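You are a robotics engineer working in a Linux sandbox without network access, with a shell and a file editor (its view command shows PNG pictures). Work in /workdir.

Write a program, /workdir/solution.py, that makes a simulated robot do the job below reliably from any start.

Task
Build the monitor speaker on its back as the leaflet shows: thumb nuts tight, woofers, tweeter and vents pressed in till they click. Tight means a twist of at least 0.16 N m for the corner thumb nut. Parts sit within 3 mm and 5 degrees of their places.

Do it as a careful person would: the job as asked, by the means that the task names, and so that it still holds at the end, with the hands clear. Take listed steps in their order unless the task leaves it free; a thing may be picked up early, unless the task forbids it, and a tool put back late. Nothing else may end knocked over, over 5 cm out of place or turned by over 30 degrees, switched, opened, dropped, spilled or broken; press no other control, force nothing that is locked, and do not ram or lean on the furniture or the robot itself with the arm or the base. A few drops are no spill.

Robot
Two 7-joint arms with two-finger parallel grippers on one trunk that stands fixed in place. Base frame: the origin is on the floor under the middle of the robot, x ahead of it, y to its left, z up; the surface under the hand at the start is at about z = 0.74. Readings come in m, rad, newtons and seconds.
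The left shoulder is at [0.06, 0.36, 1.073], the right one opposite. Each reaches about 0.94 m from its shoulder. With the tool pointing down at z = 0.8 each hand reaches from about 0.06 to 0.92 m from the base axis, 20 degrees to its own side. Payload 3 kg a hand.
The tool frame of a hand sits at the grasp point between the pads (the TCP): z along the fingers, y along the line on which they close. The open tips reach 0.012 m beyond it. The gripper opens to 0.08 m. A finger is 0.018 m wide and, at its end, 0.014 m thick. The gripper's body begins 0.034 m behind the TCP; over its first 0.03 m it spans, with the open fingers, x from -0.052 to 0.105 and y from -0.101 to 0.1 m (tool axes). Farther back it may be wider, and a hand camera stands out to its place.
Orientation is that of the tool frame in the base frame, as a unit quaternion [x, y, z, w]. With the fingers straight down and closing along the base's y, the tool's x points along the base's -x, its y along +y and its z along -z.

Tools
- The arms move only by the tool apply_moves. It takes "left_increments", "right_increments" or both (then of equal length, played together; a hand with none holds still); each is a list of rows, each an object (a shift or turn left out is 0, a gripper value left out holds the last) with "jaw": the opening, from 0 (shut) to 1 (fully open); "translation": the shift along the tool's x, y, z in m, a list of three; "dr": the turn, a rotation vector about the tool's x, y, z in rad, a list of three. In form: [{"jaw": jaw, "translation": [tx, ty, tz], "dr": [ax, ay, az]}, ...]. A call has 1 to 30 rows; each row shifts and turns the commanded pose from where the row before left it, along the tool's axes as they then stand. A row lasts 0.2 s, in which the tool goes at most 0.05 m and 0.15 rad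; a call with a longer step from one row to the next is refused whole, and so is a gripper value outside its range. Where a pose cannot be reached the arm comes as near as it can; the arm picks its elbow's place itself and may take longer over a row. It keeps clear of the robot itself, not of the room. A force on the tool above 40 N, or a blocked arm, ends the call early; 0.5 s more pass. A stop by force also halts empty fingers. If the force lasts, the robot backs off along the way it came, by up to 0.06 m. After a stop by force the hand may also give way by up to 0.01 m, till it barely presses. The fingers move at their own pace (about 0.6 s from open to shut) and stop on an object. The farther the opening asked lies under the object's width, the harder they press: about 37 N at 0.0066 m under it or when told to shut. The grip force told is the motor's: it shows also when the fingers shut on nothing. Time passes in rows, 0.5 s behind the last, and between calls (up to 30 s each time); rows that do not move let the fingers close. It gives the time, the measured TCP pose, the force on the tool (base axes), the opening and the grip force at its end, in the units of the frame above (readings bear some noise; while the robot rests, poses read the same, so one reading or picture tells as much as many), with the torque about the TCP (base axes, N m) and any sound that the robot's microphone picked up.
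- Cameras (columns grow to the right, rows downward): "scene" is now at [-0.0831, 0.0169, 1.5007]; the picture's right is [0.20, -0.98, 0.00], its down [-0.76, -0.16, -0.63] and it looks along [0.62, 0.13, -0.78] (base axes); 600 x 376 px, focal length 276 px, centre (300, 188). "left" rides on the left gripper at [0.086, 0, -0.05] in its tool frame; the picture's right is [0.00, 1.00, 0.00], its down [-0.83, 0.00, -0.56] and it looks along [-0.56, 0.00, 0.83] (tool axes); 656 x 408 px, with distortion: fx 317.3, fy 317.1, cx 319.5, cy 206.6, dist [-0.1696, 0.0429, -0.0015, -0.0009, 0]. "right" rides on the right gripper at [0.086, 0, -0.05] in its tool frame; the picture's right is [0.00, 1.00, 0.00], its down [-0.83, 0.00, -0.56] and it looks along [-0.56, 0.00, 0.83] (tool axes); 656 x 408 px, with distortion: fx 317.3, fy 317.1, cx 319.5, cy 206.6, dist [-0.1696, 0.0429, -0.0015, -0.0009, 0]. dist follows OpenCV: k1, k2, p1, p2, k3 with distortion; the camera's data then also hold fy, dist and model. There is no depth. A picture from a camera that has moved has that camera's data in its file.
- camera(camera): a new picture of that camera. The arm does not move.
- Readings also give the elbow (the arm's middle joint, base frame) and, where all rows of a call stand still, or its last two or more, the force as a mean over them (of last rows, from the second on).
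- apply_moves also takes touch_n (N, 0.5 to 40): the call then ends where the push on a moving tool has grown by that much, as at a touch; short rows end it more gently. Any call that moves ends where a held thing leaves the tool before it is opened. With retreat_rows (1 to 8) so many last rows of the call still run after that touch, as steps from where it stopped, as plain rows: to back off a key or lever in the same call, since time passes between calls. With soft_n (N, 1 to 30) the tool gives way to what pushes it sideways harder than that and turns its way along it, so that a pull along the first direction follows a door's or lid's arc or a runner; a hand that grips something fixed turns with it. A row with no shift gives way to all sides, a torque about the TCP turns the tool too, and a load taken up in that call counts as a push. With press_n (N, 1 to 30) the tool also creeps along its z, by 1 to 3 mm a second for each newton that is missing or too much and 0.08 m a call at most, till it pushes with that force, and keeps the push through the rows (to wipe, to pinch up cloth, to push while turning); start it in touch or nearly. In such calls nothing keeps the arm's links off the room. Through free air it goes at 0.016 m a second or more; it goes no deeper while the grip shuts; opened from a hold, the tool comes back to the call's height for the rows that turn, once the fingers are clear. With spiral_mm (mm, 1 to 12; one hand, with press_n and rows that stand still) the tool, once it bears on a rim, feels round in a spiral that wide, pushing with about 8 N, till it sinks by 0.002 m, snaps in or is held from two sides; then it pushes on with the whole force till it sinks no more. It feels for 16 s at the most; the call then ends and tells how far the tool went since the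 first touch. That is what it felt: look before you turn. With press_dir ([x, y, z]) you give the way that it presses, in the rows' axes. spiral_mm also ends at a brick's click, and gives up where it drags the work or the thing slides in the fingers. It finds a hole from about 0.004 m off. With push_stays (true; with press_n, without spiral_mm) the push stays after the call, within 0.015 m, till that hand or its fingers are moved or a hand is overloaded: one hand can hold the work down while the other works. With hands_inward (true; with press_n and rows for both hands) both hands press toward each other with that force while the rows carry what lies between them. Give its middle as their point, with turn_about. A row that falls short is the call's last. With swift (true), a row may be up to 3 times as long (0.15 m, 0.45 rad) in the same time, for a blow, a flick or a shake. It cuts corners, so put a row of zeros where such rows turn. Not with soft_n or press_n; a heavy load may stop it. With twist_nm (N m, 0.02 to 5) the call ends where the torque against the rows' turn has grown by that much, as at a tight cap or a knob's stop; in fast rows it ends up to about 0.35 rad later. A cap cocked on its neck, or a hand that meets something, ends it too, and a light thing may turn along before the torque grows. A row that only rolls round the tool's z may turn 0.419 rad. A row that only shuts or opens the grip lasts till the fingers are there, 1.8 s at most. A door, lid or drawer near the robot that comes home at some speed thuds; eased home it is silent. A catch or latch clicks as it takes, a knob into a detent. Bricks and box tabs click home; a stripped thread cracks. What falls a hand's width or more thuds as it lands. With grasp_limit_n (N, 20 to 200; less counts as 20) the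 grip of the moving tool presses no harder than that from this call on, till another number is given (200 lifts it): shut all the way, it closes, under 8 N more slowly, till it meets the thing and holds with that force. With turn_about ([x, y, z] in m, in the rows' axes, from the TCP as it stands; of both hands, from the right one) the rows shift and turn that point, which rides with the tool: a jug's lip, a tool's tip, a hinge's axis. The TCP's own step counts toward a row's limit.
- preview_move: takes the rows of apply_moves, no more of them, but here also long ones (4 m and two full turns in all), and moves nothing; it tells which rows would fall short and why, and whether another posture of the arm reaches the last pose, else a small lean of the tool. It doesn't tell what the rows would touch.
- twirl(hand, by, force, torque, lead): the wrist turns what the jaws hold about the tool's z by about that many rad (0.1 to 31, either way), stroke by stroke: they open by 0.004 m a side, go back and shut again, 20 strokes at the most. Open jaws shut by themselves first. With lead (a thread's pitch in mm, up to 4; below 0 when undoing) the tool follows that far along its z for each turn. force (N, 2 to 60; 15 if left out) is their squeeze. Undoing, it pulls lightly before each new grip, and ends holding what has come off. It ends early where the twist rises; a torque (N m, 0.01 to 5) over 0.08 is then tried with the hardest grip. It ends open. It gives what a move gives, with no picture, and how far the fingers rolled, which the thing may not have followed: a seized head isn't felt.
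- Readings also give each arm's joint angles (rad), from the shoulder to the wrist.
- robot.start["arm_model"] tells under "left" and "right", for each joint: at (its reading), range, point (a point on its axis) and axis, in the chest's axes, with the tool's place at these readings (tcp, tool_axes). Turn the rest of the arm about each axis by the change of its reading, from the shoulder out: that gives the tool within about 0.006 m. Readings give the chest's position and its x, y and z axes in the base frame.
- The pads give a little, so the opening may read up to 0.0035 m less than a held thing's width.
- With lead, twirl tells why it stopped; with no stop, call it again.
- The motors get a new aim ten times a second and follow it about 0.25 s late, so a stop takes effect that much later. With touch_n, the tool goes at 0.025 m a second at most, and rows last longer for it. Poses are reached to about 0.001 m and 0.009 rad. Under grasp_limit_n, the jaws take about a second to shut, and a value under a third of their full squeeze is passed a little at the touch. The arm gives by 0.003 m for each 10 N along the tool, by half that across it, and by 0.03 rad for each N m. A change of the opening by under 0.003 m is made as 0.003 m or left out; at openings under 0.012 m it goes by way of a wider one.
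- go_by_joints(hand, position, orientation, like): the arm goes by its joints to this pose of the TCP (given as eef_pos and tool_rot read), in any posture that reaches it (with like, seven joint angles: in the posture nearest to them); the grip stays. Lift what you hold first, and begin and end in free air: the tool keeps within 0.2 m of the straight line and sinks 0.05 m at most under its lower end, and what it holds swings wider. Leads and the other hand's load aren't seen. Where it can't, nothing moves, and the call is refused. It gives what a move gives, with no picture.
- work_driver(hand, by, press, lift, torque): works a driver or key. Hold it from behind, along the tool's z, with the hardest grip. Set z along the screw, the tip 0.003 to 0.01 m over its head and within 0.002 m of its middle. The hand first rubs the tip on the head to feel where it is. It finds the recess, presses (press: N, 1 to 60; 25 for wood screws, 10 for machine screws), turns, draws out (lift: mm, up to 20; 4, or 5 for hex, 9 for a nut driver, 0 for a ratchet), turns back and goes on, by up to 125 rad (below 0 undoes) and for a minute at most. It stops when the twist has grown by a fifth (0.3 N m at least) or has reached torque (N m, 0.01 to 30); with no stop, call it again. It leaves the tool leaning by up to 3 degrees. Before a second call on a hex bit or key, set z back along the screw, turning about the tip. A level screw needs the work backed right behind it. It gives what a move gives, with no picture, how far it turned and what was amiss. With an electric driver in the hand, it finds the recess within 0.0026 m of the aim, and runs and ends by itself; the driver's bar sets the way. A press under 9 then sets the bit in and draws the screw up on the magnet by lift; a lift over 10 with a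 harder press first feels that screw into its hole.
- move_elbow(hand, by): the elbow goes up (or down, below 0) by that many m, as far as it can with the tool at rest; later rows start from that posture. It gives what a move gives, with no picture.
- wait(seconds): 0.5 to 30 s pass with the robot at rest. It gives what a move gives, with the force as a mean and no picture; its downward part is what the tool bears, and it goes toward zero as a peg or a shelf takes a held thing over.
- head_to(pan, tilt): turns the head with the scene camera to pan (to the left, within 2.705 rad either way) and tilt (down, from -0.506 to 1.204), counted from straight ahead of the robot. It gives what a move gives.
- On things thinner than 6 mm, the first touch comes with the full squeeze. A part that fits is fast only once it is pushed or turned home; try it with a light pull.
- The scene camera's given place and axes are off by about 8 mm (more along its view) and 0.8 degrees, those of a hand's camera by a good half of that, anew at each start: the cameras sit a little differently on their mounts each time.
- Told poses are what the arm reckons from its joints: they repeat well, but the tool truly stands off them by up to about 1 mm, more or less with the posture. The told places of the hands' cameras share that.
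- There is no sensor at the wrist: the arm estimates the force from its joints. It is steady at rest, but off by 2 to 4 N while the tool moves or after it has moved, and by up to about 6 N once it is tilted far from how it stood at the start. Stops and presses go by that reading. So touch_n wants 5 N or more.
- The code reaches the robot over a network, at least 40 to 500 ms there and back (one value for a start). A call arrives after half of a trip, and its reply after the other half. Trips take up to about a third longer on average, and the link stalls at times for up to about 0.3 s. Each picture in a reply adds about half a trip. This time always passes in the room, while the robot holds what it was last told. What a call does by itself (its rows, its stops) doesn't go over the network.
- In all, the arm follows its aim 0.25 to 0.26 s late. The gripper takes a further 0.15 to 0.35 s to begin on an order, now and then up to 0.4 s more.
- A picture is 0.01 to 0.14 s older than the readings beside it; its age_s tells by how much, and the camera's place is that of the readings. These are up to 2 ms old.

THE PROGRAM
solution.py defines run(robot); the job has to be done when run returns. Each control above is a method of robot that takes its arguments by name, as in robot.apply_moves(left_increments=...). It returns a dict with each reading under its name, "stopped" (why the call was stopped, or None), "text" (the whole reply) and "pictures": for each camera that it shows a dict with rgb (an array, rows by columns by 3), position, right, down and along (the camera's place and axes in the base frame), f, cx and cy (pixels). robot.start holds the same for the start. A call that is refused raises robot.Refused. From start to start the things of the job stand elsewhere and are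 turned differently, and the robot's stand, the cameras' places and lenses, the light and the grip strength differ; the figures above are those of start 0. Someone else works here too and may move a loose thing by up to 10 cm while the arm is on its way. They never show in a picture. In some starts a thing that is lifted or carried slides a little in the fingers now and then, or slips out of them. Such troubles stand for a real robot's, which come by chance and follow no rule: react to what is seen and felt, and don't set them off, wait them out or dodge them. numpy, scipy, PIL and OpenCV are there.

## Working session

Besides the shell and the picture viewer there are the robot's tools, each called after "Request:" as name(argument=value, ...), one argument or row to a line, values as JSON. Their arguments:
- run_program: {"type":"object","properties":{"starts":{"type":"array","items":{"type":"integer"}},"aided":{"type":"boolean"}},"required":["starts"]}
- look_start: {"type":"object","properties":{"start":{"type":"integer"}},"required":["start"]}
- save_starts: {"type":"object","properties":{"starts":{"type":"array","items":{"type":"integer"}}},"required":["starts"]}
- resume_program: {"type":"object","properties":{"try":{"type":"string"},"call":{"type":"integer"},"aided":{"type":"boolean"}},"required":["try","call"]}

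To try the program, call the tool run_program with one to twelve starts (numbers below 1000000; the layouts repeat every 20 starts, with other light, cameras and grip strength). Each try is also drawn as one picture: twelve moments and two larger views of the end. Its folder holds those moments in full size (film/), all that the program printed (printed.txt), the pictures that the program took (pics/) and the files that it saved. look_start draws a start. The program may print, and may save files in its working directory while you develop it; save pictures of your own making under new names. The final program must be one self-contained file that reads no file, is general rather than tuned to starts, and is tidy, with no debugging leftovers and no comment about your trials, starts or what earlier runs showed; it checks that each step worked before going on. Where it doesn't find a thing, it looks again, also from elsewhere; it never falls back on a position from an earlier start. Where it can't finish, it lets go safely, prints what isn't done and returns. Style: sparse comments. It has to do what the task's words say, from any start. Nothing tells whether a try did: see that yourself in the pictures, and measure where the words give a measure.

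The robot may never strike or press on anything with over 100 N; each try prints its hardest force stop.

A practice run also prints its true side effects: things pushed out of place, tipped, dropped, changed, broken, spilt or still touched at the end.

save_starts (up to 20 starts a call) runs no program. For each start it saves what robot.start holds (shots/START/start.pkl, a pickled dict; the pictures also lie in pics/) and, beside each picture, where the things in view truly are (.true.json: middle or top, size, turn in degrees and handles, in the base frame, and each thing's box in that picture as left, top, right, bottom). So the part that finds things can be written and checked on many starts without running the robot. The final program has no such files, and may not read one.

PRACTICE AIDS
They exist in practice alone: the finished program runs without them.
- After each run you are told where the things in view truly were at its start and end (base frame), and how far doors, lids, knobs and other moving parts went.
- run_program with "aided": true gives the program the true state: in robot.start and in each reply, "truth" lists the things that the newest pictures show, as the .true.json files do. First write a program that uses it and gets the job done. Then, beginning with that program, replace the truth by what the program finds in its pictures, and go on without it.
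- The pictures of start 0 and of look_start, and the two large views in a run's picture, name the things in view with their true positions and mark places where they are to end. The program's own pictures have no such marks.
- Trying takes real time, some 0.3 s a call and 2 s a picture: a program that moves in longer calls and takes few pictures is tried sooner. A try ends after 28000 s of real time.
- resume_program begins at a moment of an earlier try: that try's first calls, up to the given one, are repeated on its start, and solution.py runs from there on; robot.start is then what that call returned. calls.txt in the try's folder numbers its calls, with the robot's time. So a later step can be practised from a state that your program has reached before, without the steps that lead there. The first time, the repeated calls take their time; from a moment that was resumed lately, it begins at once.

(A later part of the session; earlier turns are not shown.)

View /workdir/v/a.png

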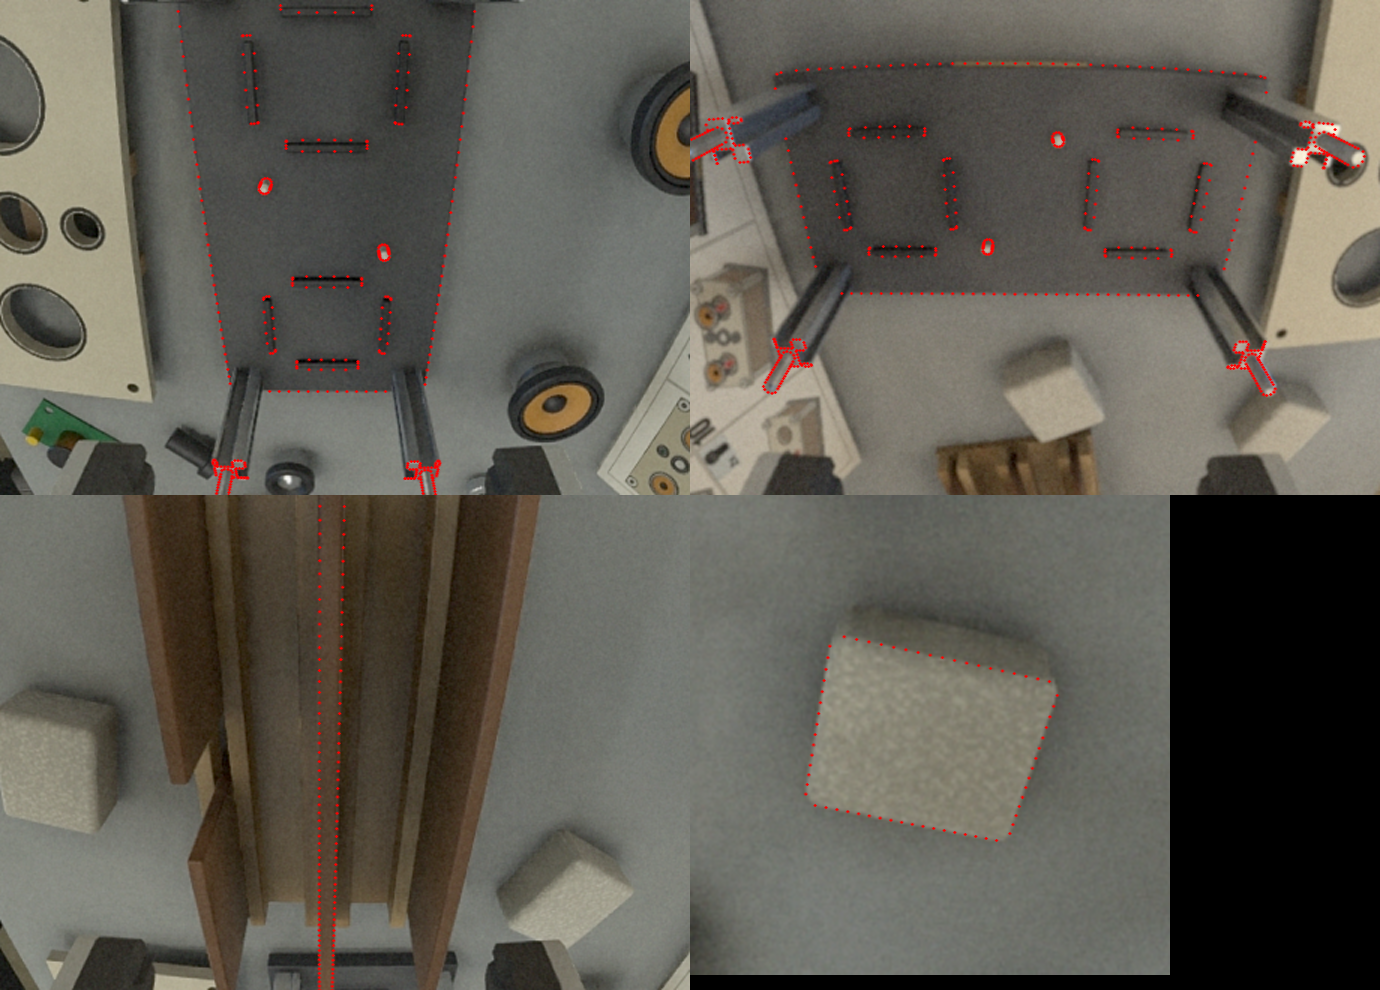

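```bash
cd /workdir && ls -la . src runs | head -100
```

```text
.:
total 108
drwxr-xr-x  8 agent agent 4096 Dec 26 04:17 .
drwxr-xr-x 22 root  root  4096 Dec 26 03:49 ..
-rw-r--r--  1 agent agent 1920 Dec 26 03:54 base0.py
-rw-r--r--  1 agent agent 2324 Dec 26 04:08 dev_collect.py
-rw-r--r--  1 agent agent  409 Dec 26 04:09 dump.py
-rw-r--r--  1 agent agent  457 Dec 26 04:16 fix0.pkl
-rw-r--r--  1 agent agent 2082 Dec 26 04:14 lib.py
-rw-r--r--  1 agent agent  608 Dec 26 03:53 mont.py
-rw-r--r--  1 agent agent 2052 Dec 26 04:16 pfit.py
drwxr-xr-x  2 agent agent 4096 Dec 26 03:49 pics
drwxr-xr-x 18 agent agent 4096 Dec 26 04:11 runs
drwxr-xr-x 22 agent agent 4096 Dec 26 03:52 shots
-rw-r--r--  1 agent agent  794 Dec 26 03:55 show.py
-rw-r--r--  1 agent agent 7094 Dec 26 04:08 solution.py
drwxr-xr-x  2 agent agent 4096 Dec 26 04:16 src
drwxr-xr-x  3 agent agent 4096 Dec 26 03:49 start0
-rw-r--r--  1 agent agent 2581 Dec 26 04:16 t_cal.py
-rw-r--r--  1 agent agent 1078 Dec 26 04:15 t_cal2.py
-rw-r--r--  1 agent agent  961 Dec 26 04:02 t_fr.py
-rw-r--r--  1 agent agent  605 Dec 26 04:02 t_fr2.py
-rw-r--r--  1 agent agent 2628 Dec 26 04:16 t_p1.py
-rw-r--r--  1 agent agent 1959 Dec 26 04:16 t_p2.py
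-rw-r--r--  1 agent agent 2972 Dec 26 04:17 t_p3.py
drwxr-xr-x  2 agent agent 4096 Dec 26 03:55 v
-rw-r--r--  1 agent agent 3079 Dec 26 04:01 vis0.py

runs:
total 72
drwxr-xr-x 18 agent agent 4096 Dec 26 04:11 .
drwxr-xr-x  8 agent agent 4096 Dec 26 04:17 ..
drwxr-xr-x  3 agent agent 4096 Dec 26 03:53 002_start1
drwxr-xr-x  4 agent agent 4096 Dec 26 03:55 003_start0
drwxr-xr-x  4 agent agent 4096 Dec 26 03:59 004_start0
drwxr-xr-x  4 agent agent 4096 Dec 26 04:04 005_start0
drwxr-xr-x  4 agent agent 4096 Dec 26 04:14 006_start22
drwxr-xr-x  4 agent agent 4096 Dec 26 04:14 006_start23
drwxr-xr-x  4 agent agent 4096 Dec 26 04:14 006_start27
drwxr-xr-x  4 agent agent 4096 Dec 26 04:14 007_start24
drwxr-xr-x  4 agent agent 4096 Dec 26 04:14 007_start25
drwxr-xr-x  4 agent agent 4096 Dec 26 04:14 007_start28
drwxr-xr-x  4 agent agent 4096 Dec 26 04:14 007_start29
drwxr-xr-x  4 agent agent 4096 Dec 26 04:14 007_start30
drwxr-xr-x  4 agent agent 4096 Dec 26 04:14 007_start33
drwxr-xr-x  4 agent agent 4096 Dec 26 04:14 007_start34
drwxr-xr-x  4 agent agent 4096 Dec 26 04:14 007_start36
drwxr-xr-x  4 agent agent 4096 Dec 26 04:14 007_start39

src:
total 36
drwxr-xr-x 2 agent agent  4096 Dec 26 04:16 .
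drwxr-xr-x 8 agent agent  4096 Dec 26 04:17 ..
-rw-r--r-- 1 agent agent  1371 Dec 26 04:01 a_geom.py
-rw-r--r-- 1 agent agent 14714 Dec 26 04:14 b_vision.py
-rw-r--r-- 1 agent agent   716 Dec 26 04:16 c_parts.py
-rw-r--r-- 1 agent agent  3399 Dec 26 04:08 d_arm.py
```

```bash
cd /workdir && cat src/a_geom.py src/b_vision.py
```

```text
"""Builds the monitor speaker on its back, step by step as the leaflet shows."""
import cv2
import numpy as np
from scipy.spatial.transform import Rotation

DEG = np.pi / 180
MM = 1e-3
UP = np.array([0.0, 0.0, 1.0])
DOWN = np.diag([-1.0, 1.0, -1.0])
TABLE = 0.74


# ---------------------------------------------------------------- geometry

def rot(vector):
    return cv2.Rodrigues(np.asarray(vector, float))[0]


def rotvec(R):
    return Rotation.from_matrix(R).as_rotvec()


def rz(angle):
    return rot([0, 0, angle])


def pose(p=(0, 0, 0), R=None):
    T = np.eye(4)
    T[:3, 3] = p
    if R is not None:
        T[:3, :3] = R
    return T


def flat(x, y, z, yaw=0.0):
    return pose([x, y, z], rz(yaw))


def inv(T):
    return pose(-T[:3, :3].T @ T[:3, 3], T[:3, :3].T)


def apply(T, points):
    return np.asarray(points, float) @ T[:3, :3].T + T[:3, 3]


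def nudge(T, step):
    """T shifted and turned along its own axes."""
    return T @ pose(step[:3], rot(step[3:]))


def shifted(T, by):
    return pose(T[:3, 3] + by, T[:3, :3])


def yaw_of(T):
    return np.arctan2(T[1, 0], T[0, 0])


def wrap(angle, period=2 * np.pi):
    return (angle + period / 2) % period - period / 2


def norm(v):
    return float(np.linalg.norm(v))


def unit(v):
    v = np.asarray(v, float)
    return v / np.maximum(np.linalg.norm(v, axis=-1, keepdims=True), 1e-12)


class Solid:
    """A box, or a cylinder along its z, for sight lines and clearances."""

    def __init__(self, T, half, round=False):
        self.T, self.half, self.round = T, np.asarray(half, float), round

    def moved(self, T):
        return Solid(T @ self.T, self.half, self.round)

    def distance(self, points):
        q = np.abs(apply(inv(self.T), points))
        if self.round:
            q = np.stack([np.hypot(q[..., 0], q[..., 1]), q[..., 2]], -1) - self.half[1:]
        else:
            q = q - self.half
        return np.linalg.norm(np.maximum(q, 0), axis=-1) + np.minimum(q.max(-1), 0)

    def hides(self, points, eye, margin):
        back = inv(self.T)
        p = apply(back, points)
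        d = apply(back, eye) - p
        d[np.abs(d) < 1e-9] = 1e-9
        half = self.half + margin
        a, b = (-half - p) / d, (half - p) / d
        enter, leave = np.minimum(a, b), np.maximum(a, b)
        if self.round:
            dd, pd = (d[:, :2] ** 2).sum(1), (p[:, :2] * d[:, :2]).sum(1)
            root = np.sqrt(np.maximum(pd ** 2 - dd * ((p[:, :2] ** 2).sum(1) - half[0] ** 2), 0))
            enter[:, :2], leave[:, :2] = ((-pd - root) / dd)[:, None], ((-pd + root) / dd)[:, None]
        return np.maximum(enter.max(1), 0) < np.minimum(leave.min(1), 1)

    def surface(self, spacing=0.006):
        axes = [np.linspace(-h, h, int(2 * h / spacing) + 2) for h in self.half]
        p = np.stack(np.meshgrid(*axes), -1).reshape(-1, 3)
        p = p[(np.abs(p) > self.half - 1e-9).any(1)]
        if self.round:
            p[:, :2] *= np.minimum(1, self.half[0] / (np.hypot(p[:, 0], p[:, 1]) + 1e-9))[:, None]
        return apply(self.T, p)


def box(x0, x1, y0, y1, z0, z1):
    """From millimetres, as are all the shapes below."""
    low, high = np.array([x0, y0, z0]) * MM, np.array([x1, y1, z1]) * MM
    return Solid(pose((low + high) / 2), np.abs(high - low) / 2)


def drum(radius, z0, z1, x=0, y=0):
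    return Solid(pose(np.array([x, y, (z0 + z1) / 2]) * MM), np.array([radius, radius, (z1 - z0) / 2]) * MM, True)


def fingers(gap):
    g = gap / 2 / MM
    return [part for s in (-1, 1) for part in (
        box(-9, 9, s * g, s * (g + 14), -8, 12),
        box(-10, 10, s * (g + 7), s * (g + 19), -20, -8),
        box(-11, 11, s * (g + 7), s * (g + 27), -38, -20))]


HAND_BODY = [box(-21, 21, -101, 101, -50, -36), box(-29, 29, -102, 102, -105, -50),
             box(-52, -30, -21, 21, -90, -44), box(66, 105, -13, 13, -72, -34),
             box(28, 70, -6, 6, -100, -60), drum(50, -270, -105)]


# ---------------------------------------------------------------- pictures

class View:
    """A picture with its camera's corrected pose and the solids that block its sight."""

    def __init__(self, picture, lens_fix=None, tool=None, gap=None, white=None):
        u, _, vt = np.linalg.svd(np.array([picture['right'], picture['down'], picture['along']]).T)
        self.told = pose(picture['position'], u @ vt)
        self.T = self.told if lens_fix is None else self.told @ lens_fix
        self.focal = np.array([picture['f'], picture.get('fy', picture['f'])])
        self.centre = np.array([picture['cx'], picture['cy']])
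        self.dist = np.array(picture.get('dist', np.zeros(5)))
        self.rgb = picture['rgb'].astype(np.float32)
        self.size = np.array(self.rgb.shape[1::-1])
        self.tool = tool
        self.blockers = [] if tool is None else [s.moved(tool) for s in fingers(gap)]
        self.white = self.table_colour() if white is None else white
        self.maps = {}

    @property
    def eye(self):
        return self.T[:3, 3]

    @property
    def image(self):
        """Colours relative to the table's, which is 1, 1, 1."""
        return self.rgb / self.white.astype(np.float32)

    def project(self, points, T=None):
        T = self.T if T is None else T
        q = (np.asarray(points, float) - T[:3, 3]) @ T[:3, :3]
        z = np.maximum(q[..., 2], 1e-3)
        x, y = q[..., 0] / z, q[..., 1] / z
        r2 = np.minimum(x * x + y * y, 4)
        k1, k2, p1, p2, k3 = self.dist
        g = 1 + r2 * (k1 + r2 * (k2 + r2 * k3))
        return self.centre + self.focal * np.stack([
            x * g + 2 * p1 * x * y + p2 * (r2 + 2 * x * x),
            y * g + p1 * (r2 + 2 * y * y) + 2 * p2 * x * y], -1)

    def inside(self, uv, border=3):
        return ((uv >= border) & (uv <= self.size - 1 - border)).all(-1)

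    def sees(self, points, solids=()):
        seen = self.inside(self.project(points))
        for solid in [*self.blockers, *solids]:
            seen[seen] = ~solid.hides(points[seen], self.eye, 1.5 * MM)
        return seen

    def table_colour(self):
        x, y = np.meshgrid(np.arange(0.36, 0.72, 0.01), np.arange(-0.42, 0.42, 0.01))
        points = np.c_[x.ravel(), y.ravel(), np.full(x.size, TABLE)]
        points = points[self.sees(points)]
        colours = sample(self.rgb, self.project(points)[:, None])[:, 0] if len(points) > 50 \
            else self.rgb[::8, ::8].reshape(-1, 3)
        white = np.median(colours, 0)
        for width in (0.3, 0.2, 0.15, 0.15):
            d = np.log((colours + 1) / (white + 1))
            weight = np.exp(-(d.mean(1) / width) ** 2 - (np.ptp(d, axis=1) / (width / 2)) ** 2) + 1e-9
            white = weight @ colours / weight.sum()
        return np.maximum(white, 5)


def sample(image, uv, how=cv2.INTER_LINEAR):
    uv = np.asarray(uv, np.float32)
    grid = uv.reshape(-1, uv.shape[-2], 2)
    parts = [cv2.remap(image, g[..., 0], g[..., 1], how, borderMode=cv2.BORDER_REPLICATE)
             for g in np.split(grid, range(30000, len(grid), 30000))]
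    return np.concatenate(parts).reshape(uv.shape[:-1] + image.shape[2:])


# An edge is a row of point, tangent, outward direction and the change of colour outward.
DARK = np.ones(3) / 3
LIGHT = -DARK
ANY = np.zeros(3)


def edge_rows(points, tangents, outward, colour):
    columns = np.broadcast_arrays(np.asarray(points) * MM, tangents, outward, colour)
    return np.hstack(columns).astype(float)


def ring(radius, z, colour, x=0, y=0, n=32):
    a = (np.arange(n) + 0.5) * 2 * np.pi / n
    out = np.c_[np.cos(a), np.sin(a), 0 * a]
    return edge_rows([x, y, z] + radius * out, np.cross(UP, out), out, colour)


def segment(a, b, outward, colour, spacing=4):
    a, b = np.array(a, float), np.array(b, float)
    n = max(2, int(norm(b - a) / spacing))
    t = (np.arange(n)[:, None] + 1) / (n + 1)
    return edge_rows(a + t * (b - a), unit(b - a), unit(outward), colour)


def drum_edges(solid, eye, colour, crease=None, n=32):
    """The outline of a cylinder seen from the eye, and its near rim if crease is given."""
    centre, (radius, _, half) = solid.T[:3, 3] / MM, solid.half / MM
    e = eye / MM - centre
    rows = []
    for s in (-1, 1):
        rim = ring(radius, centre[2] + s * half, colour, *centre[:2], n=n)
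        wall_seen, face_seen = rim[:, 6:8] @ e[:2] > radius, s * e[2] > half
        if crease is not None and face_seen:
            rows.append(np.c_[rim[wall_seen, :9], np.tile(crease, (wall_seen.sum(), 1))])
        rim[:, 8] = 0 if face_seen else s
        rim[:, 6:8] *= face_seen
        rows.append(rim[wall_seen != face_seen])
        if norm(e[:2]) > 1.5 * radius:
            a = np.arctan2(e[1], e[0]) + s * np.arccos(radius / norm(e[:2]))
            out = np.array([np.cos(a), np.sin(a), 0])
            foot = centre + radius * out
            rows.append(segment(foot - half * UP, foot + half * UP, out, colour, 6 * radius / n))
    return np.vstack(rows)


def box_edges(solid, eye, colour, crease=None, spacing=4, foot=True):
    """The outline of a box seen from the eye, and its inner edges if crease is given."""
    centre, half = solid.T[:3, 3] / MM, solid.half / MM
    e, axes = eye / MM - centre, np.eye(3)
    rows = [np.zeros((0, 12))]
    for i, j, k in ((0, 1, 2), (1, 2, 0), (2, 0, 1)):
        for a in (-1, 1):
            for b in (-1, 1):
                first, second = a * e[j] > half[j], b * e[k] > half[k]
                kind = colour if first != second else crease if first else None
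                middle = a * half[j] * axes[j] + b * half[k] * axes[k]
                if kind is not None and (foot or middle[2] >= 0):
                    along = half[i] * axes[i]
                    out = b * axes[k] if first else a * axes[j]
                    rows.append(segment(centre + middle - along, centre + middle + along, out, kind, spacing))
    return np.vstack(rows)


def placed_edges(view, part, T, solids):
    """The part's edges that the view can see, with their places and outward normals in it."""
    eye = apply(inv(T), view.eye)
    edges = part.edges(eye)
    for solid in part.solids:
        edges = edges[~solid.hides(edges[:, :3], eye, -0.6 * MM)]
    edges = edges[view.sees(apply(T, edges[:, :3]), solids)]
    uv, along, out = (view.project(apply(T, edges[:, :3] + 1e-4 * d))
                      for d in (0, edges[:, 3:6], edges[:, 6:9]))
    normal = unit(along - uv)[:, ::-1] * [1, -1]
    normal *= np.sign(((out - uv) * normal).sum(1))[:, None]
    return edges, uv, normal


def contrast(change, colour):
    either = np.sqrt((change ** 2).mean(-1))
    return np.where(colour.any(-1), (change * colour).sum(-1), either)


def find_edges(view, edges, uv, normal, reach):
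    """Offsets along the normals to the nearest strong edges, and which of them are clear."""
    s = np.arange(-reach - 1.5, reach + 1.51, 0.5)
    line = uv[:, None] + s[:, None] * normal[:, None]
    along = normal[:, None, ::-1] * [1, -1]
    image = view.image
    profile = sum(sample(image, line + k * along, cv2.INTER_CUBIC) for k in (-1.2, 0, 1.2)) / 3
    slope = contrast(profile[:, 2:] - profile[:, :-2], edges[:, None, 9:])
    a, b, c, s = slope[:, :-2], slope[:, 1:-1], slope[:, 2:], s[2:-2]
    merit = np.where((b >= a) & (b >= c), np.sqrt(np.maximum(b, 0)) * np.exp(-0.5 * (s / reach) ** 2), 0)
    pick = np.arange(len(uv)), merit.argmax(1)
    a, b, c = a[pick], b[pick], c[pick]
    offset = s[pick[1]] + 0.25 * (a - c) / np.minimum(a - 2 * b + c, -1e-6)
    return offset, (merit[pick] > 0) & (b > 0.025)


def solve(residuals, x, scale, prior, rounds=4):
    """Robust least squares, with the given spread about zero for each unknown."""
    for _ in range(rounds):
        r = residuals(x)
        J = np.array([residuals(x + 1e-6 * e) - r for e in np.eye(len(x))]).T / 1e-6
        w = 1 / (scale ** 2 + r ** 2)
        information = J.T @ (J * w[:, None]) + np.diag(prior ** -2.0)
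        x = x - np.linalg.solve(information, J.T @ (w * r) + x / prior ** 2)
    return x, np.sqrt(np.diag(np.linalg.inv(information)))


class Fit:
    def __init__(self, T, share=0.0, count=0, spread=None, marks=()):
        self.T, self.share, self.count, self.spread, self.marks = T, share, count, spread, marks


ON_TABLE = (20, 20, 0, 0, 0, 20)
FREE = (20, 20, 20, 20, 20, 20)


def fit(views, part, T, freedom=ON_TABLE, solids=(), reaches=(4, 2.5, 1.5), about=None):
    """Settles the part's edges on those of the pictures.

    The freedom is in mm and degrees, along the axes of the pose named by about (the part's own)."""
    about = T if about is None else about
    prior = np.array(freedom) * np.repeat([MM, DEG], 3)
    basis, prior = np.eye(6)[prior > 0], prior[prior > 0]
    local = inv(about) @ T
    x, spread = np.zeros(len(prior)), prior

    def at(x):
        return nudge(about, x @ basis) @ local

    def residuals(x):
        now = at(x)
        return np.concatenate([((v.project(apply(now, p)) - uv) * n).sum(1) for v, p, uv, n in marks])

    for reach in reaches:
        marks, total = [], 0
        for view in views:
            edges, uv, normal = placed_edges(view, part, at(x), solids)
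            if len(edges):
                offset, ok = find_edges(view, edges, uv, normal, reach)
                marks.append((view, edges[ok, :3], (uv + offset[:, None] * normal)[ok], normal[ok]))
                total += len(edges)
        if sum(len(m[1]) for m in marks) < 8:
            return Fit(T)
        x, spread = solve(residuals, x, 0.25 * reach, prior)
    count = int((np.abs(residuals(x)) < 0.8).sum())
    return Fit(at(x), count / total, count, spread @ basis, marks)


def search(view, part, guesses, shifts, solids=()):
    """The best match of the part's edges among the guessed poses, each tried at all the shifts."""
    best, image = (-1.0, guesses[0]), view.image
    for T in guesses:
        edges, uv, normal = placed_edges(view, part, T, solids)
        if len(edges) < 8:
            continue
        keep = np.linspace(0, len(edges) - 1, min(len(edges), 160)).astype(int)
        edges, normal = edges[keep], normal[keep]
        uv = view.project(apply(T, edges[:, :3]) + shifts[:, None])
        change = sample(image, uv + 1.3 * normal) - sample(image, uv - 1.3 * normal)
        score = (np.tanh(contrast(change, edges[:, 9:]) / 0.2) * view.inside(uv)).sum(1) / (len(edges) + 10)
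        if score.max() > best[0]:
            best = score.max(), shifted(T, shifts[score.argmax()])
    return best[1]


def lattice(radius, step, first=(1, 0, 0), second=(0, 1, 0)):
    a, b = np.meshgrid(*[np.arange(-radius, radius + step / 2, step)] * 2)
    keep = np.hypot(a, b) <= radius * 1.05
    return np.outer(a[keep], first) + np.outer(b[keep], second)


def locate(view, part, T, radius=0.008, turn=0.0, freedom=ON_TABLE, solids=()):
    """Finds a part that stands within the radius and the turn of the pose T."""
    step = max(1.5 * norm(view.eye - T[:3, 3]) / view.focal[0], radius / 12)
    turns = np.linspace(-turn, turn, 2 * int(turn * part.radius / step / 1.3) + 1) if turn else [0]
    guesses = [pose(T[:3, 3], rz(a) @ T[:3, :3]) for a in (turns if len(turns) > 1 else [0])]
    return fit([view], part, search(view, part, guesses, lattice(radius, step), solids), freedom, solids)


def calibrate(fits):
    """A hand camera's true place on its mount, from fits of one resting flat part."""
    start = fits[0].T
    start = flat(*start[:2, 3], BAFFLE_REST, yaw_of(start))

    def residuals(x):
        T = nudge(start, [*x[6:9], 0, 0, x[9]])
        return np.concatenate([((v.project(apply(T, p), nudge(v.told, x[:6])) - uv) * n).sum(1)
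                               for f in fits for v, p, uv, n in f.marks])

    x = np.zeros(10)
    prior = np.array([6 * MM] * 3 + [0.6 * DEG] * 3 + [0.05, 0.05, 0.05 * MM, 0.2])
    for scale in (8, 2, 1):
        x, _ = solve(residuals, x, scale, prior, 5)
    errors = np.abs(residuals(x))
    ends = np.cumsum([len(f.marks[0][1]) for f in fits])[:-1]
    worst = max(np.median(e) for e in np.split(errors, ends))
    return nudge(np.eye(4), x[:6]), nudge(start, [*x[6:9], 0, 0, x[9]]), worst
```

```bash
cd /workdir && cat src/c_parts.py src/d_arm.py lib.py pfit.py dev_collect.py
```

```text
# ---------------------------------------------------------------- parts

CORNERS = [(a, b) for a in (-1, 1) for b in (-1, 1)]
BAFFLE_REST = TABLE + 23 * MM


class Baffle:
    radius = 0.13
    solids = [box(-115, 115, -60, 60, -9, 0)]

    def edges(self, eye):
        rows = [ring(3.55, 0, DARK, 104 * a, 49 * b, 12) for a, b in CORNERS]
        rows.append(ring(17.05, 0, DARK))
        for s in (-1, 1):
            rows += [ring(27.05, 0, DARK, x=62 * s, n=48), ring(11.57, 0, DARK, y=36 * s, n=24),
                     segment([-112, 60 * s, 0], [112, 60 * s, 0], [0, s, 0], LIGHT, 8),
                     segment([115 * s, -57, 0], [115 * s, 57, 0], [s, 0, 0], LIGHT, 8)]
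        return np.vstack(rows)


# ---------------------------------------------------------------- arms

class Trouble(Exception):
    """A step went wrong."""


def upright(p, yaw, lean=(0, 0, 0)):
    """Tool pose with the fingers down, turned by yaw and then leaned (base axes)."""
    return pose(p, rot(lean) @ rz(yaw) @ DOWN)


def yaw_and_lean(T):
    axis = np.cross(-UP, T[:3, 2])
    lean = unit(axis) * np.arctan2(norm(axis), -T[2, 2])
    return yaw_of(rot(-lean) @ T[:3, :3] @ DOWN), lean


def row(a, b):
    step = inv(a) @ b
    return {'translation': step[:3, 3].tolist(), 'dr': rotvec(step[:3, :3]).tolist()}


class Arm:
    REACH = 0.775

    def __init__(self, robot, readings, side):
        self.robot, self.readings, self.side = robot, readings, side
        self.sign = 1 if side == 'left' else -1
        self.shoulder = np.array([0.06, 0.36 * self.sign])
        self.lens_fix = np.eye(4)
        self.aim = self.pose

    def read(self, name):
        return self.readings[f'{self.side}_{name}']

    @property
    def pose(self):
        return pose(self.read('eef_pos'), Rotation.from_quat(self.read('tool_rot')).as_matrix())

    @property
    def gap(self):
        return self.read('finger_gap')

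    @property
    def force(self):
        return np.array(self.read('force'))

    def call(self, control, **arguments):
        reply = getattr(self.robot, control)(**arguments)
        self.readings.update(reply)
        return reply

    def distance(self, p):
        return norm(p[:2] - self.shoulder)

    def wrist(self, p, yaw):
        """The last joint's turn away from the middle of its range."""
        d = p[:2] - self.shoulder
        return wrap(yaw - np.arctan2(d[1], d[0]) + self.sign * 45 * DEG)

    def path(self, start, goal, step):
        """Poses from start to goal, turning the way round that the wrist allows."""
        (yaw0, lean0), (yaw1, lean1) = yaw_and_lean(start), yaw_and_lean(goal)
        p0, p1 = start[:3, 3], goal[:3, 3]
        turn = wrap(yaw1 - yaw0)
        if abs(turn) > 0.6:
            swing = wrap(self.wrist(p0, 0) - self.wrist(p1, 0))
            turn = self.wrist(p1, yaw1) - self.wrist(p0, yaw0) + swing
        angle = abs(turn) + norm(lean1 - lean0)
        n = int(np.ceil(max(norm(p1 - p0) / step, angle / min(0.14, 10 * step), 1)))
        return [upright(p0 + t * (p1 - p0), yaw0 + t * turn, lean0 + t * (lean1 - lean0))
                for t in np.arange(1, n + 1) / n]

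    def move(self, *goals, step=0.045, opening=None, rest=0, **options):
        """Goes through the goals. Gives the reply of the last call."""
        poses = [self.aim]
        for goal in goals:
            poses += self.path(poses[-1], goal, step)
        rows = [row(a, b) for a, b in zip(poses, poses[1:])] + [{} for _ in range(rest)]
        if opening is not None:
            rows[0]['jaw'] = float(np.clip(opening / 0.08, 0, 1))
        for i in range(0, len(rows), 30):
            reply = self.call('apply_moves', **{self.side + '_increments': rows[i:i + 30]}, **options)
            if reply['stopped']:
                break
        off = inv(poses[-1]) @ self.pose
        followed = norm(off[:3, 3]) < 4 * MM and norm(rotvec(off[:3, :3])) < 0.025
        self.aim = poses[-1] if followed and not reply['stopped'] else self.pose
        return reply

    def picture(self):
        return self.call('camera', camera=self.side)['pictures'][self.side]
import glob,pickle,os,sys
for f in sorted(glob.glob('/workdir/src/*.py')): exec(compile(open(f).read(),f,'exec'))
np.set_printoptions(precision=2,suppress=True,linewidth=170)
DATA=sorted(glob.glob('/workdir/runs/00[67]_*/data.pkl'))
def draw(view,items,crop=None,sc=3,gamma=0.7):
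    """items: list of (part,T[,solids])"""
    im=(255*(view.rgb/255)**gamma).astype(np.uint8)
    U=[placed_edges(view,it[0],it[1],it[2] if len(it)>2 else ())[1] for it in items]
    allu=np.vstack(U) if U else np.zeros((0,2))
    if crop is None: x0,y0,x1,y1=0,0,*view.size
    elif np.isscalar(crop):
        c=((allu.min(0)+allu.max(0))/2).astype(int) if len(allu) else view.size//2
        x0,y0=np.clip(c-crop//2,0,view.size-crop); x1,y1=x0+crop,y0+crop
    else: x0,y0,x1,y1=crop
    im=cv2.resize(im[y0:y1,x0:x1],None,fx=sc,fy=sc,interpolation=cv2.INTER_CUBIC)
    for k,u in enumerate(U):
        for p in u: cv2.circle(im,tuple(np.round(((p-[x0,y0]+.5)*sc-.5)*16).astype(int)),14,[(255,0,0),(0,255,0),(255,0,255),(0,255,255)][k%4],-1,cv2.LINE_AA,4)
    return im
def sheet(ims,cols,name='v/a.png'):
    H=max(i.shape[0] for i in ims);W=max(i.shape[1] for i in ims)
    ims=[cv2.copyMakeBorder(i,0,H-i.shape[0],0,W-i.shape[1],0) for i in ims]
    while len(ims)%cols: ims.append(0*ims[0])
    cv2.imwrite('/workdir/'+name,np.vstack([np.hstack(ims[i:i+cols]) for i in range(0,len(ims),cols)])[:,:,::-1])
def label(im,t):
    cv2.putText(im,t,(3,13),0,0.45,(255,255,0),1); return im
def truth(d,name): return [t for t in d['truth'] if t['name']==name]
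def dataset(f):
    d=pickle.load(open(f,'rb')); fx=pickle.load(open(f.replace('data.pkl','fix.pkl'),'rb'))
    d['name']=f.split('/')[-2][9:]
    for v in d['views']: v['view']=View(v['pic'],fx[v['side']],v['tool'],v['gap'],fx.get(v['side']+'_white'))
    return d
def old(n,side):
    d=pickle.load(open('/workdir/runs/'+n+'.pkl','rb')); st=d['st']
    tool=pose(st[side+'_eef_pos'],Rotation.from_quat(st[side+'_tool_rot']).as_matrix())
    return View(d['pic'],pickle.load(open('/workdir/fix0.pkl','rb'))[side],tool,st[side+'_finger_gap'])
from lib import *
from scipy.spatial import cKDTree
def pfit(make,P,free,groups,freedom=(5,5,0,0,0,5),iters=4,reaches=(4,3,2,1.5),solids=lambda g:()):
    """groups: list of [views,T]"""
    P=dict(P)
    for it,reach in zip(range(iters),reaches):
        part=make(**P); M=[]
        for g in groups:
            f=fit(g[0],part,g[1],freedom,reaches=(reach,reach),solids=solids(g)); g[1]=f.T; M.append(f.marks)
        fr=np.array(freedom)*np.repeat([MM,DEG],3); basis=np.eye(6)[fr>0]; k=len(basis); n=len(free)
        def resg(part,gi,x):
            T=nudge(groups[gi][1],x@basis); out=[np.zeros(0)]
            for v,p,q,nn in M[gi]:
                if not len(q): continue
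                e=part.edges(apply(inv(groups[gi][1]),v.eye))
                j=cKDTree(np.c_[e[:,:3]]).query(p)[1]
                e=e[j]; uv=v.project(apply(T,e[:,:3])); t=unit(v.project(apply(T,e[:,:3]+1e-4*e[:,3:6]))-uv); N=t[:,::-1]*[1,-1]
                N*=np.sign((N*nn).sum(1))[:,None]
                out.append(((uv-q)*N).sum(1))
            return np.concatenate(out)
        r0=[resg(part,gi,np.zeros(k)) for gi in range(len(groups))]; r=np.concatenate(r0); J=np.zeros((len(r),n+k*len(groups)))
        for i,name in enumerate(free):
            p2=make(**{**P,name:P[name]+0.01}); d=np.concatenate([resg(p2,gi,np.zeros(k)) for gi in range(len(groups))])-r
            d[abs(d)>0.2]=0; J[:,i]=d/0.01
        o=0
        for gi in range(len(groups)):
            for j in range(k): J[o:o+len(r0[gi]),n+gi*k+j]=(resg(part,gi,np.eye(k)[j]*1e-5)-r0[gi])/1e-2
            o+=len(r0[gi])
        x=np.zeros(J.shape[1])
        for _ in range(5):
            w=1/((0.25*reach)**2+(r+J@x)**2); x=-np.linalg.solve(J.T@(J*w[:,None])+np.eye(len(x))*0.05,J.T@(w*r))
        for i,name in enumerate(free): P[name]+=x[i]
        for gi,g in enumerate(groups): g[1]=nudge(g[1],x[n+gi*k:n+gi*k+k]*1e-3@basis)
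    print({k:round(float(P[k]),2) for k in free},'med',np.median(abs(r+J@x)).round(3))
    return P
def tpose(t,z=TABLE): return flat(*t['centre'][:2],z,t['yaw']*DEG)
import pickle
def run(robot):
    rd=dict(robot.start); L=Arm(robot,rd,'left'); R=Arm(robot,rd,'right')
    out=[]
    def snap(a,tag):
        pic=a.picture(); out.append(dict(tag=tag,side=a.side,pic=pic,tool=a.pose,gap=a.gap))
    def go(a,T):
        r=a.move(T); e=norm(a.pose[:3,3]-T[:3,3])
        if r['stopped'] or e>0.003: print('SHORT',a.side,T[:3,3].round(3),round(e,4),r['stopped'],a.read('joint angles'))
    things={}
    def note():
        for t in rd.get('truth',[]): things[(t['name'],tuple(t['centre']))]=t
    note()
    th=list(things.values())
    def hover(a,p,z,yaw,tag):
        if a.distance(np.array(p))>0.77: return False
        q=a.aim[:3,3].copy()
        if q[2]<0.9: go(a,shifted(a.aim,[0,0,0.92-q[2]]))
        go(a,upright([p[0],p[1],max(z,0.92)],yaw))
        if z<0.92: go(a,upright([p[0],p[1],z],yaw))
        snap(a,tag); return True
    bf=[t for t in th if t['name']=='front baffle'][0]; fr=[t for t in th if t['name']=='speaker frame'][0]
    go(R,upright([0.43,-0.36,1.05],0))
    for a in (L,R):
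        s=a.sign
        for x,y,z in((0.43,0.36,1.03),(0.62,0.36,1.0),(0.62,0.09,1.0),(0.43,0.09,1.03)):
            go(a,upright([x,y*s,z],0,[0,15*DEG,0])); snap(a,'survey')
        c=np.array(bf['centre'])
        az=np.arctan2(*(c[:2]-a.shoulder)[::-1])
        for k,(dy,z) in enumerate(((45,0.97),(-25,0.89),(-95,0.96),(-165,0.89))):
            yaw=az+s*dy*DEG
            go(a,upright([c[0],c[1],z]-rz(yaw)@[0.03 if z>0.9 else 0,0,0],yaw)); snap(a,'calib')
        p=fr['centre']; az=np.arctan2(*(np.array(p[:2])-a.shoulder)[::-1])
        for q in (0,1):
            yaw=min((fr['yaw']*DEG+q*np.pi/2+k*np.pi for k in(0,1)),key=lambda y:abs(a.wrist(np.array(p),y)))
            hover(a,p,0.93 if q else 0.91,yaw,'frame')
        names=('damping pad','long side board') if s>0 else ('crossover board','corner thumb nut','tweeter','bass vent')
        for n in names:
            for t in [t for t in th if t['name']==n]:
                p=t['centre']; az=np.arctan2(*(np.array(p[:2])-a.shoulder)[::-1])
                yaw=az if n!='long side board' else t['yaw']*DEG
                if hover(a,p,0.88,yaw,n): break
        go(a,shifted(a.aim,[0,0,0.08])); go(a,upright([0.40,0.42*s,1.05],0))
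    pickle.dump(dict(views=out,truth=th,end=rd.get('truth')),open('data.pkl','wb'))
```

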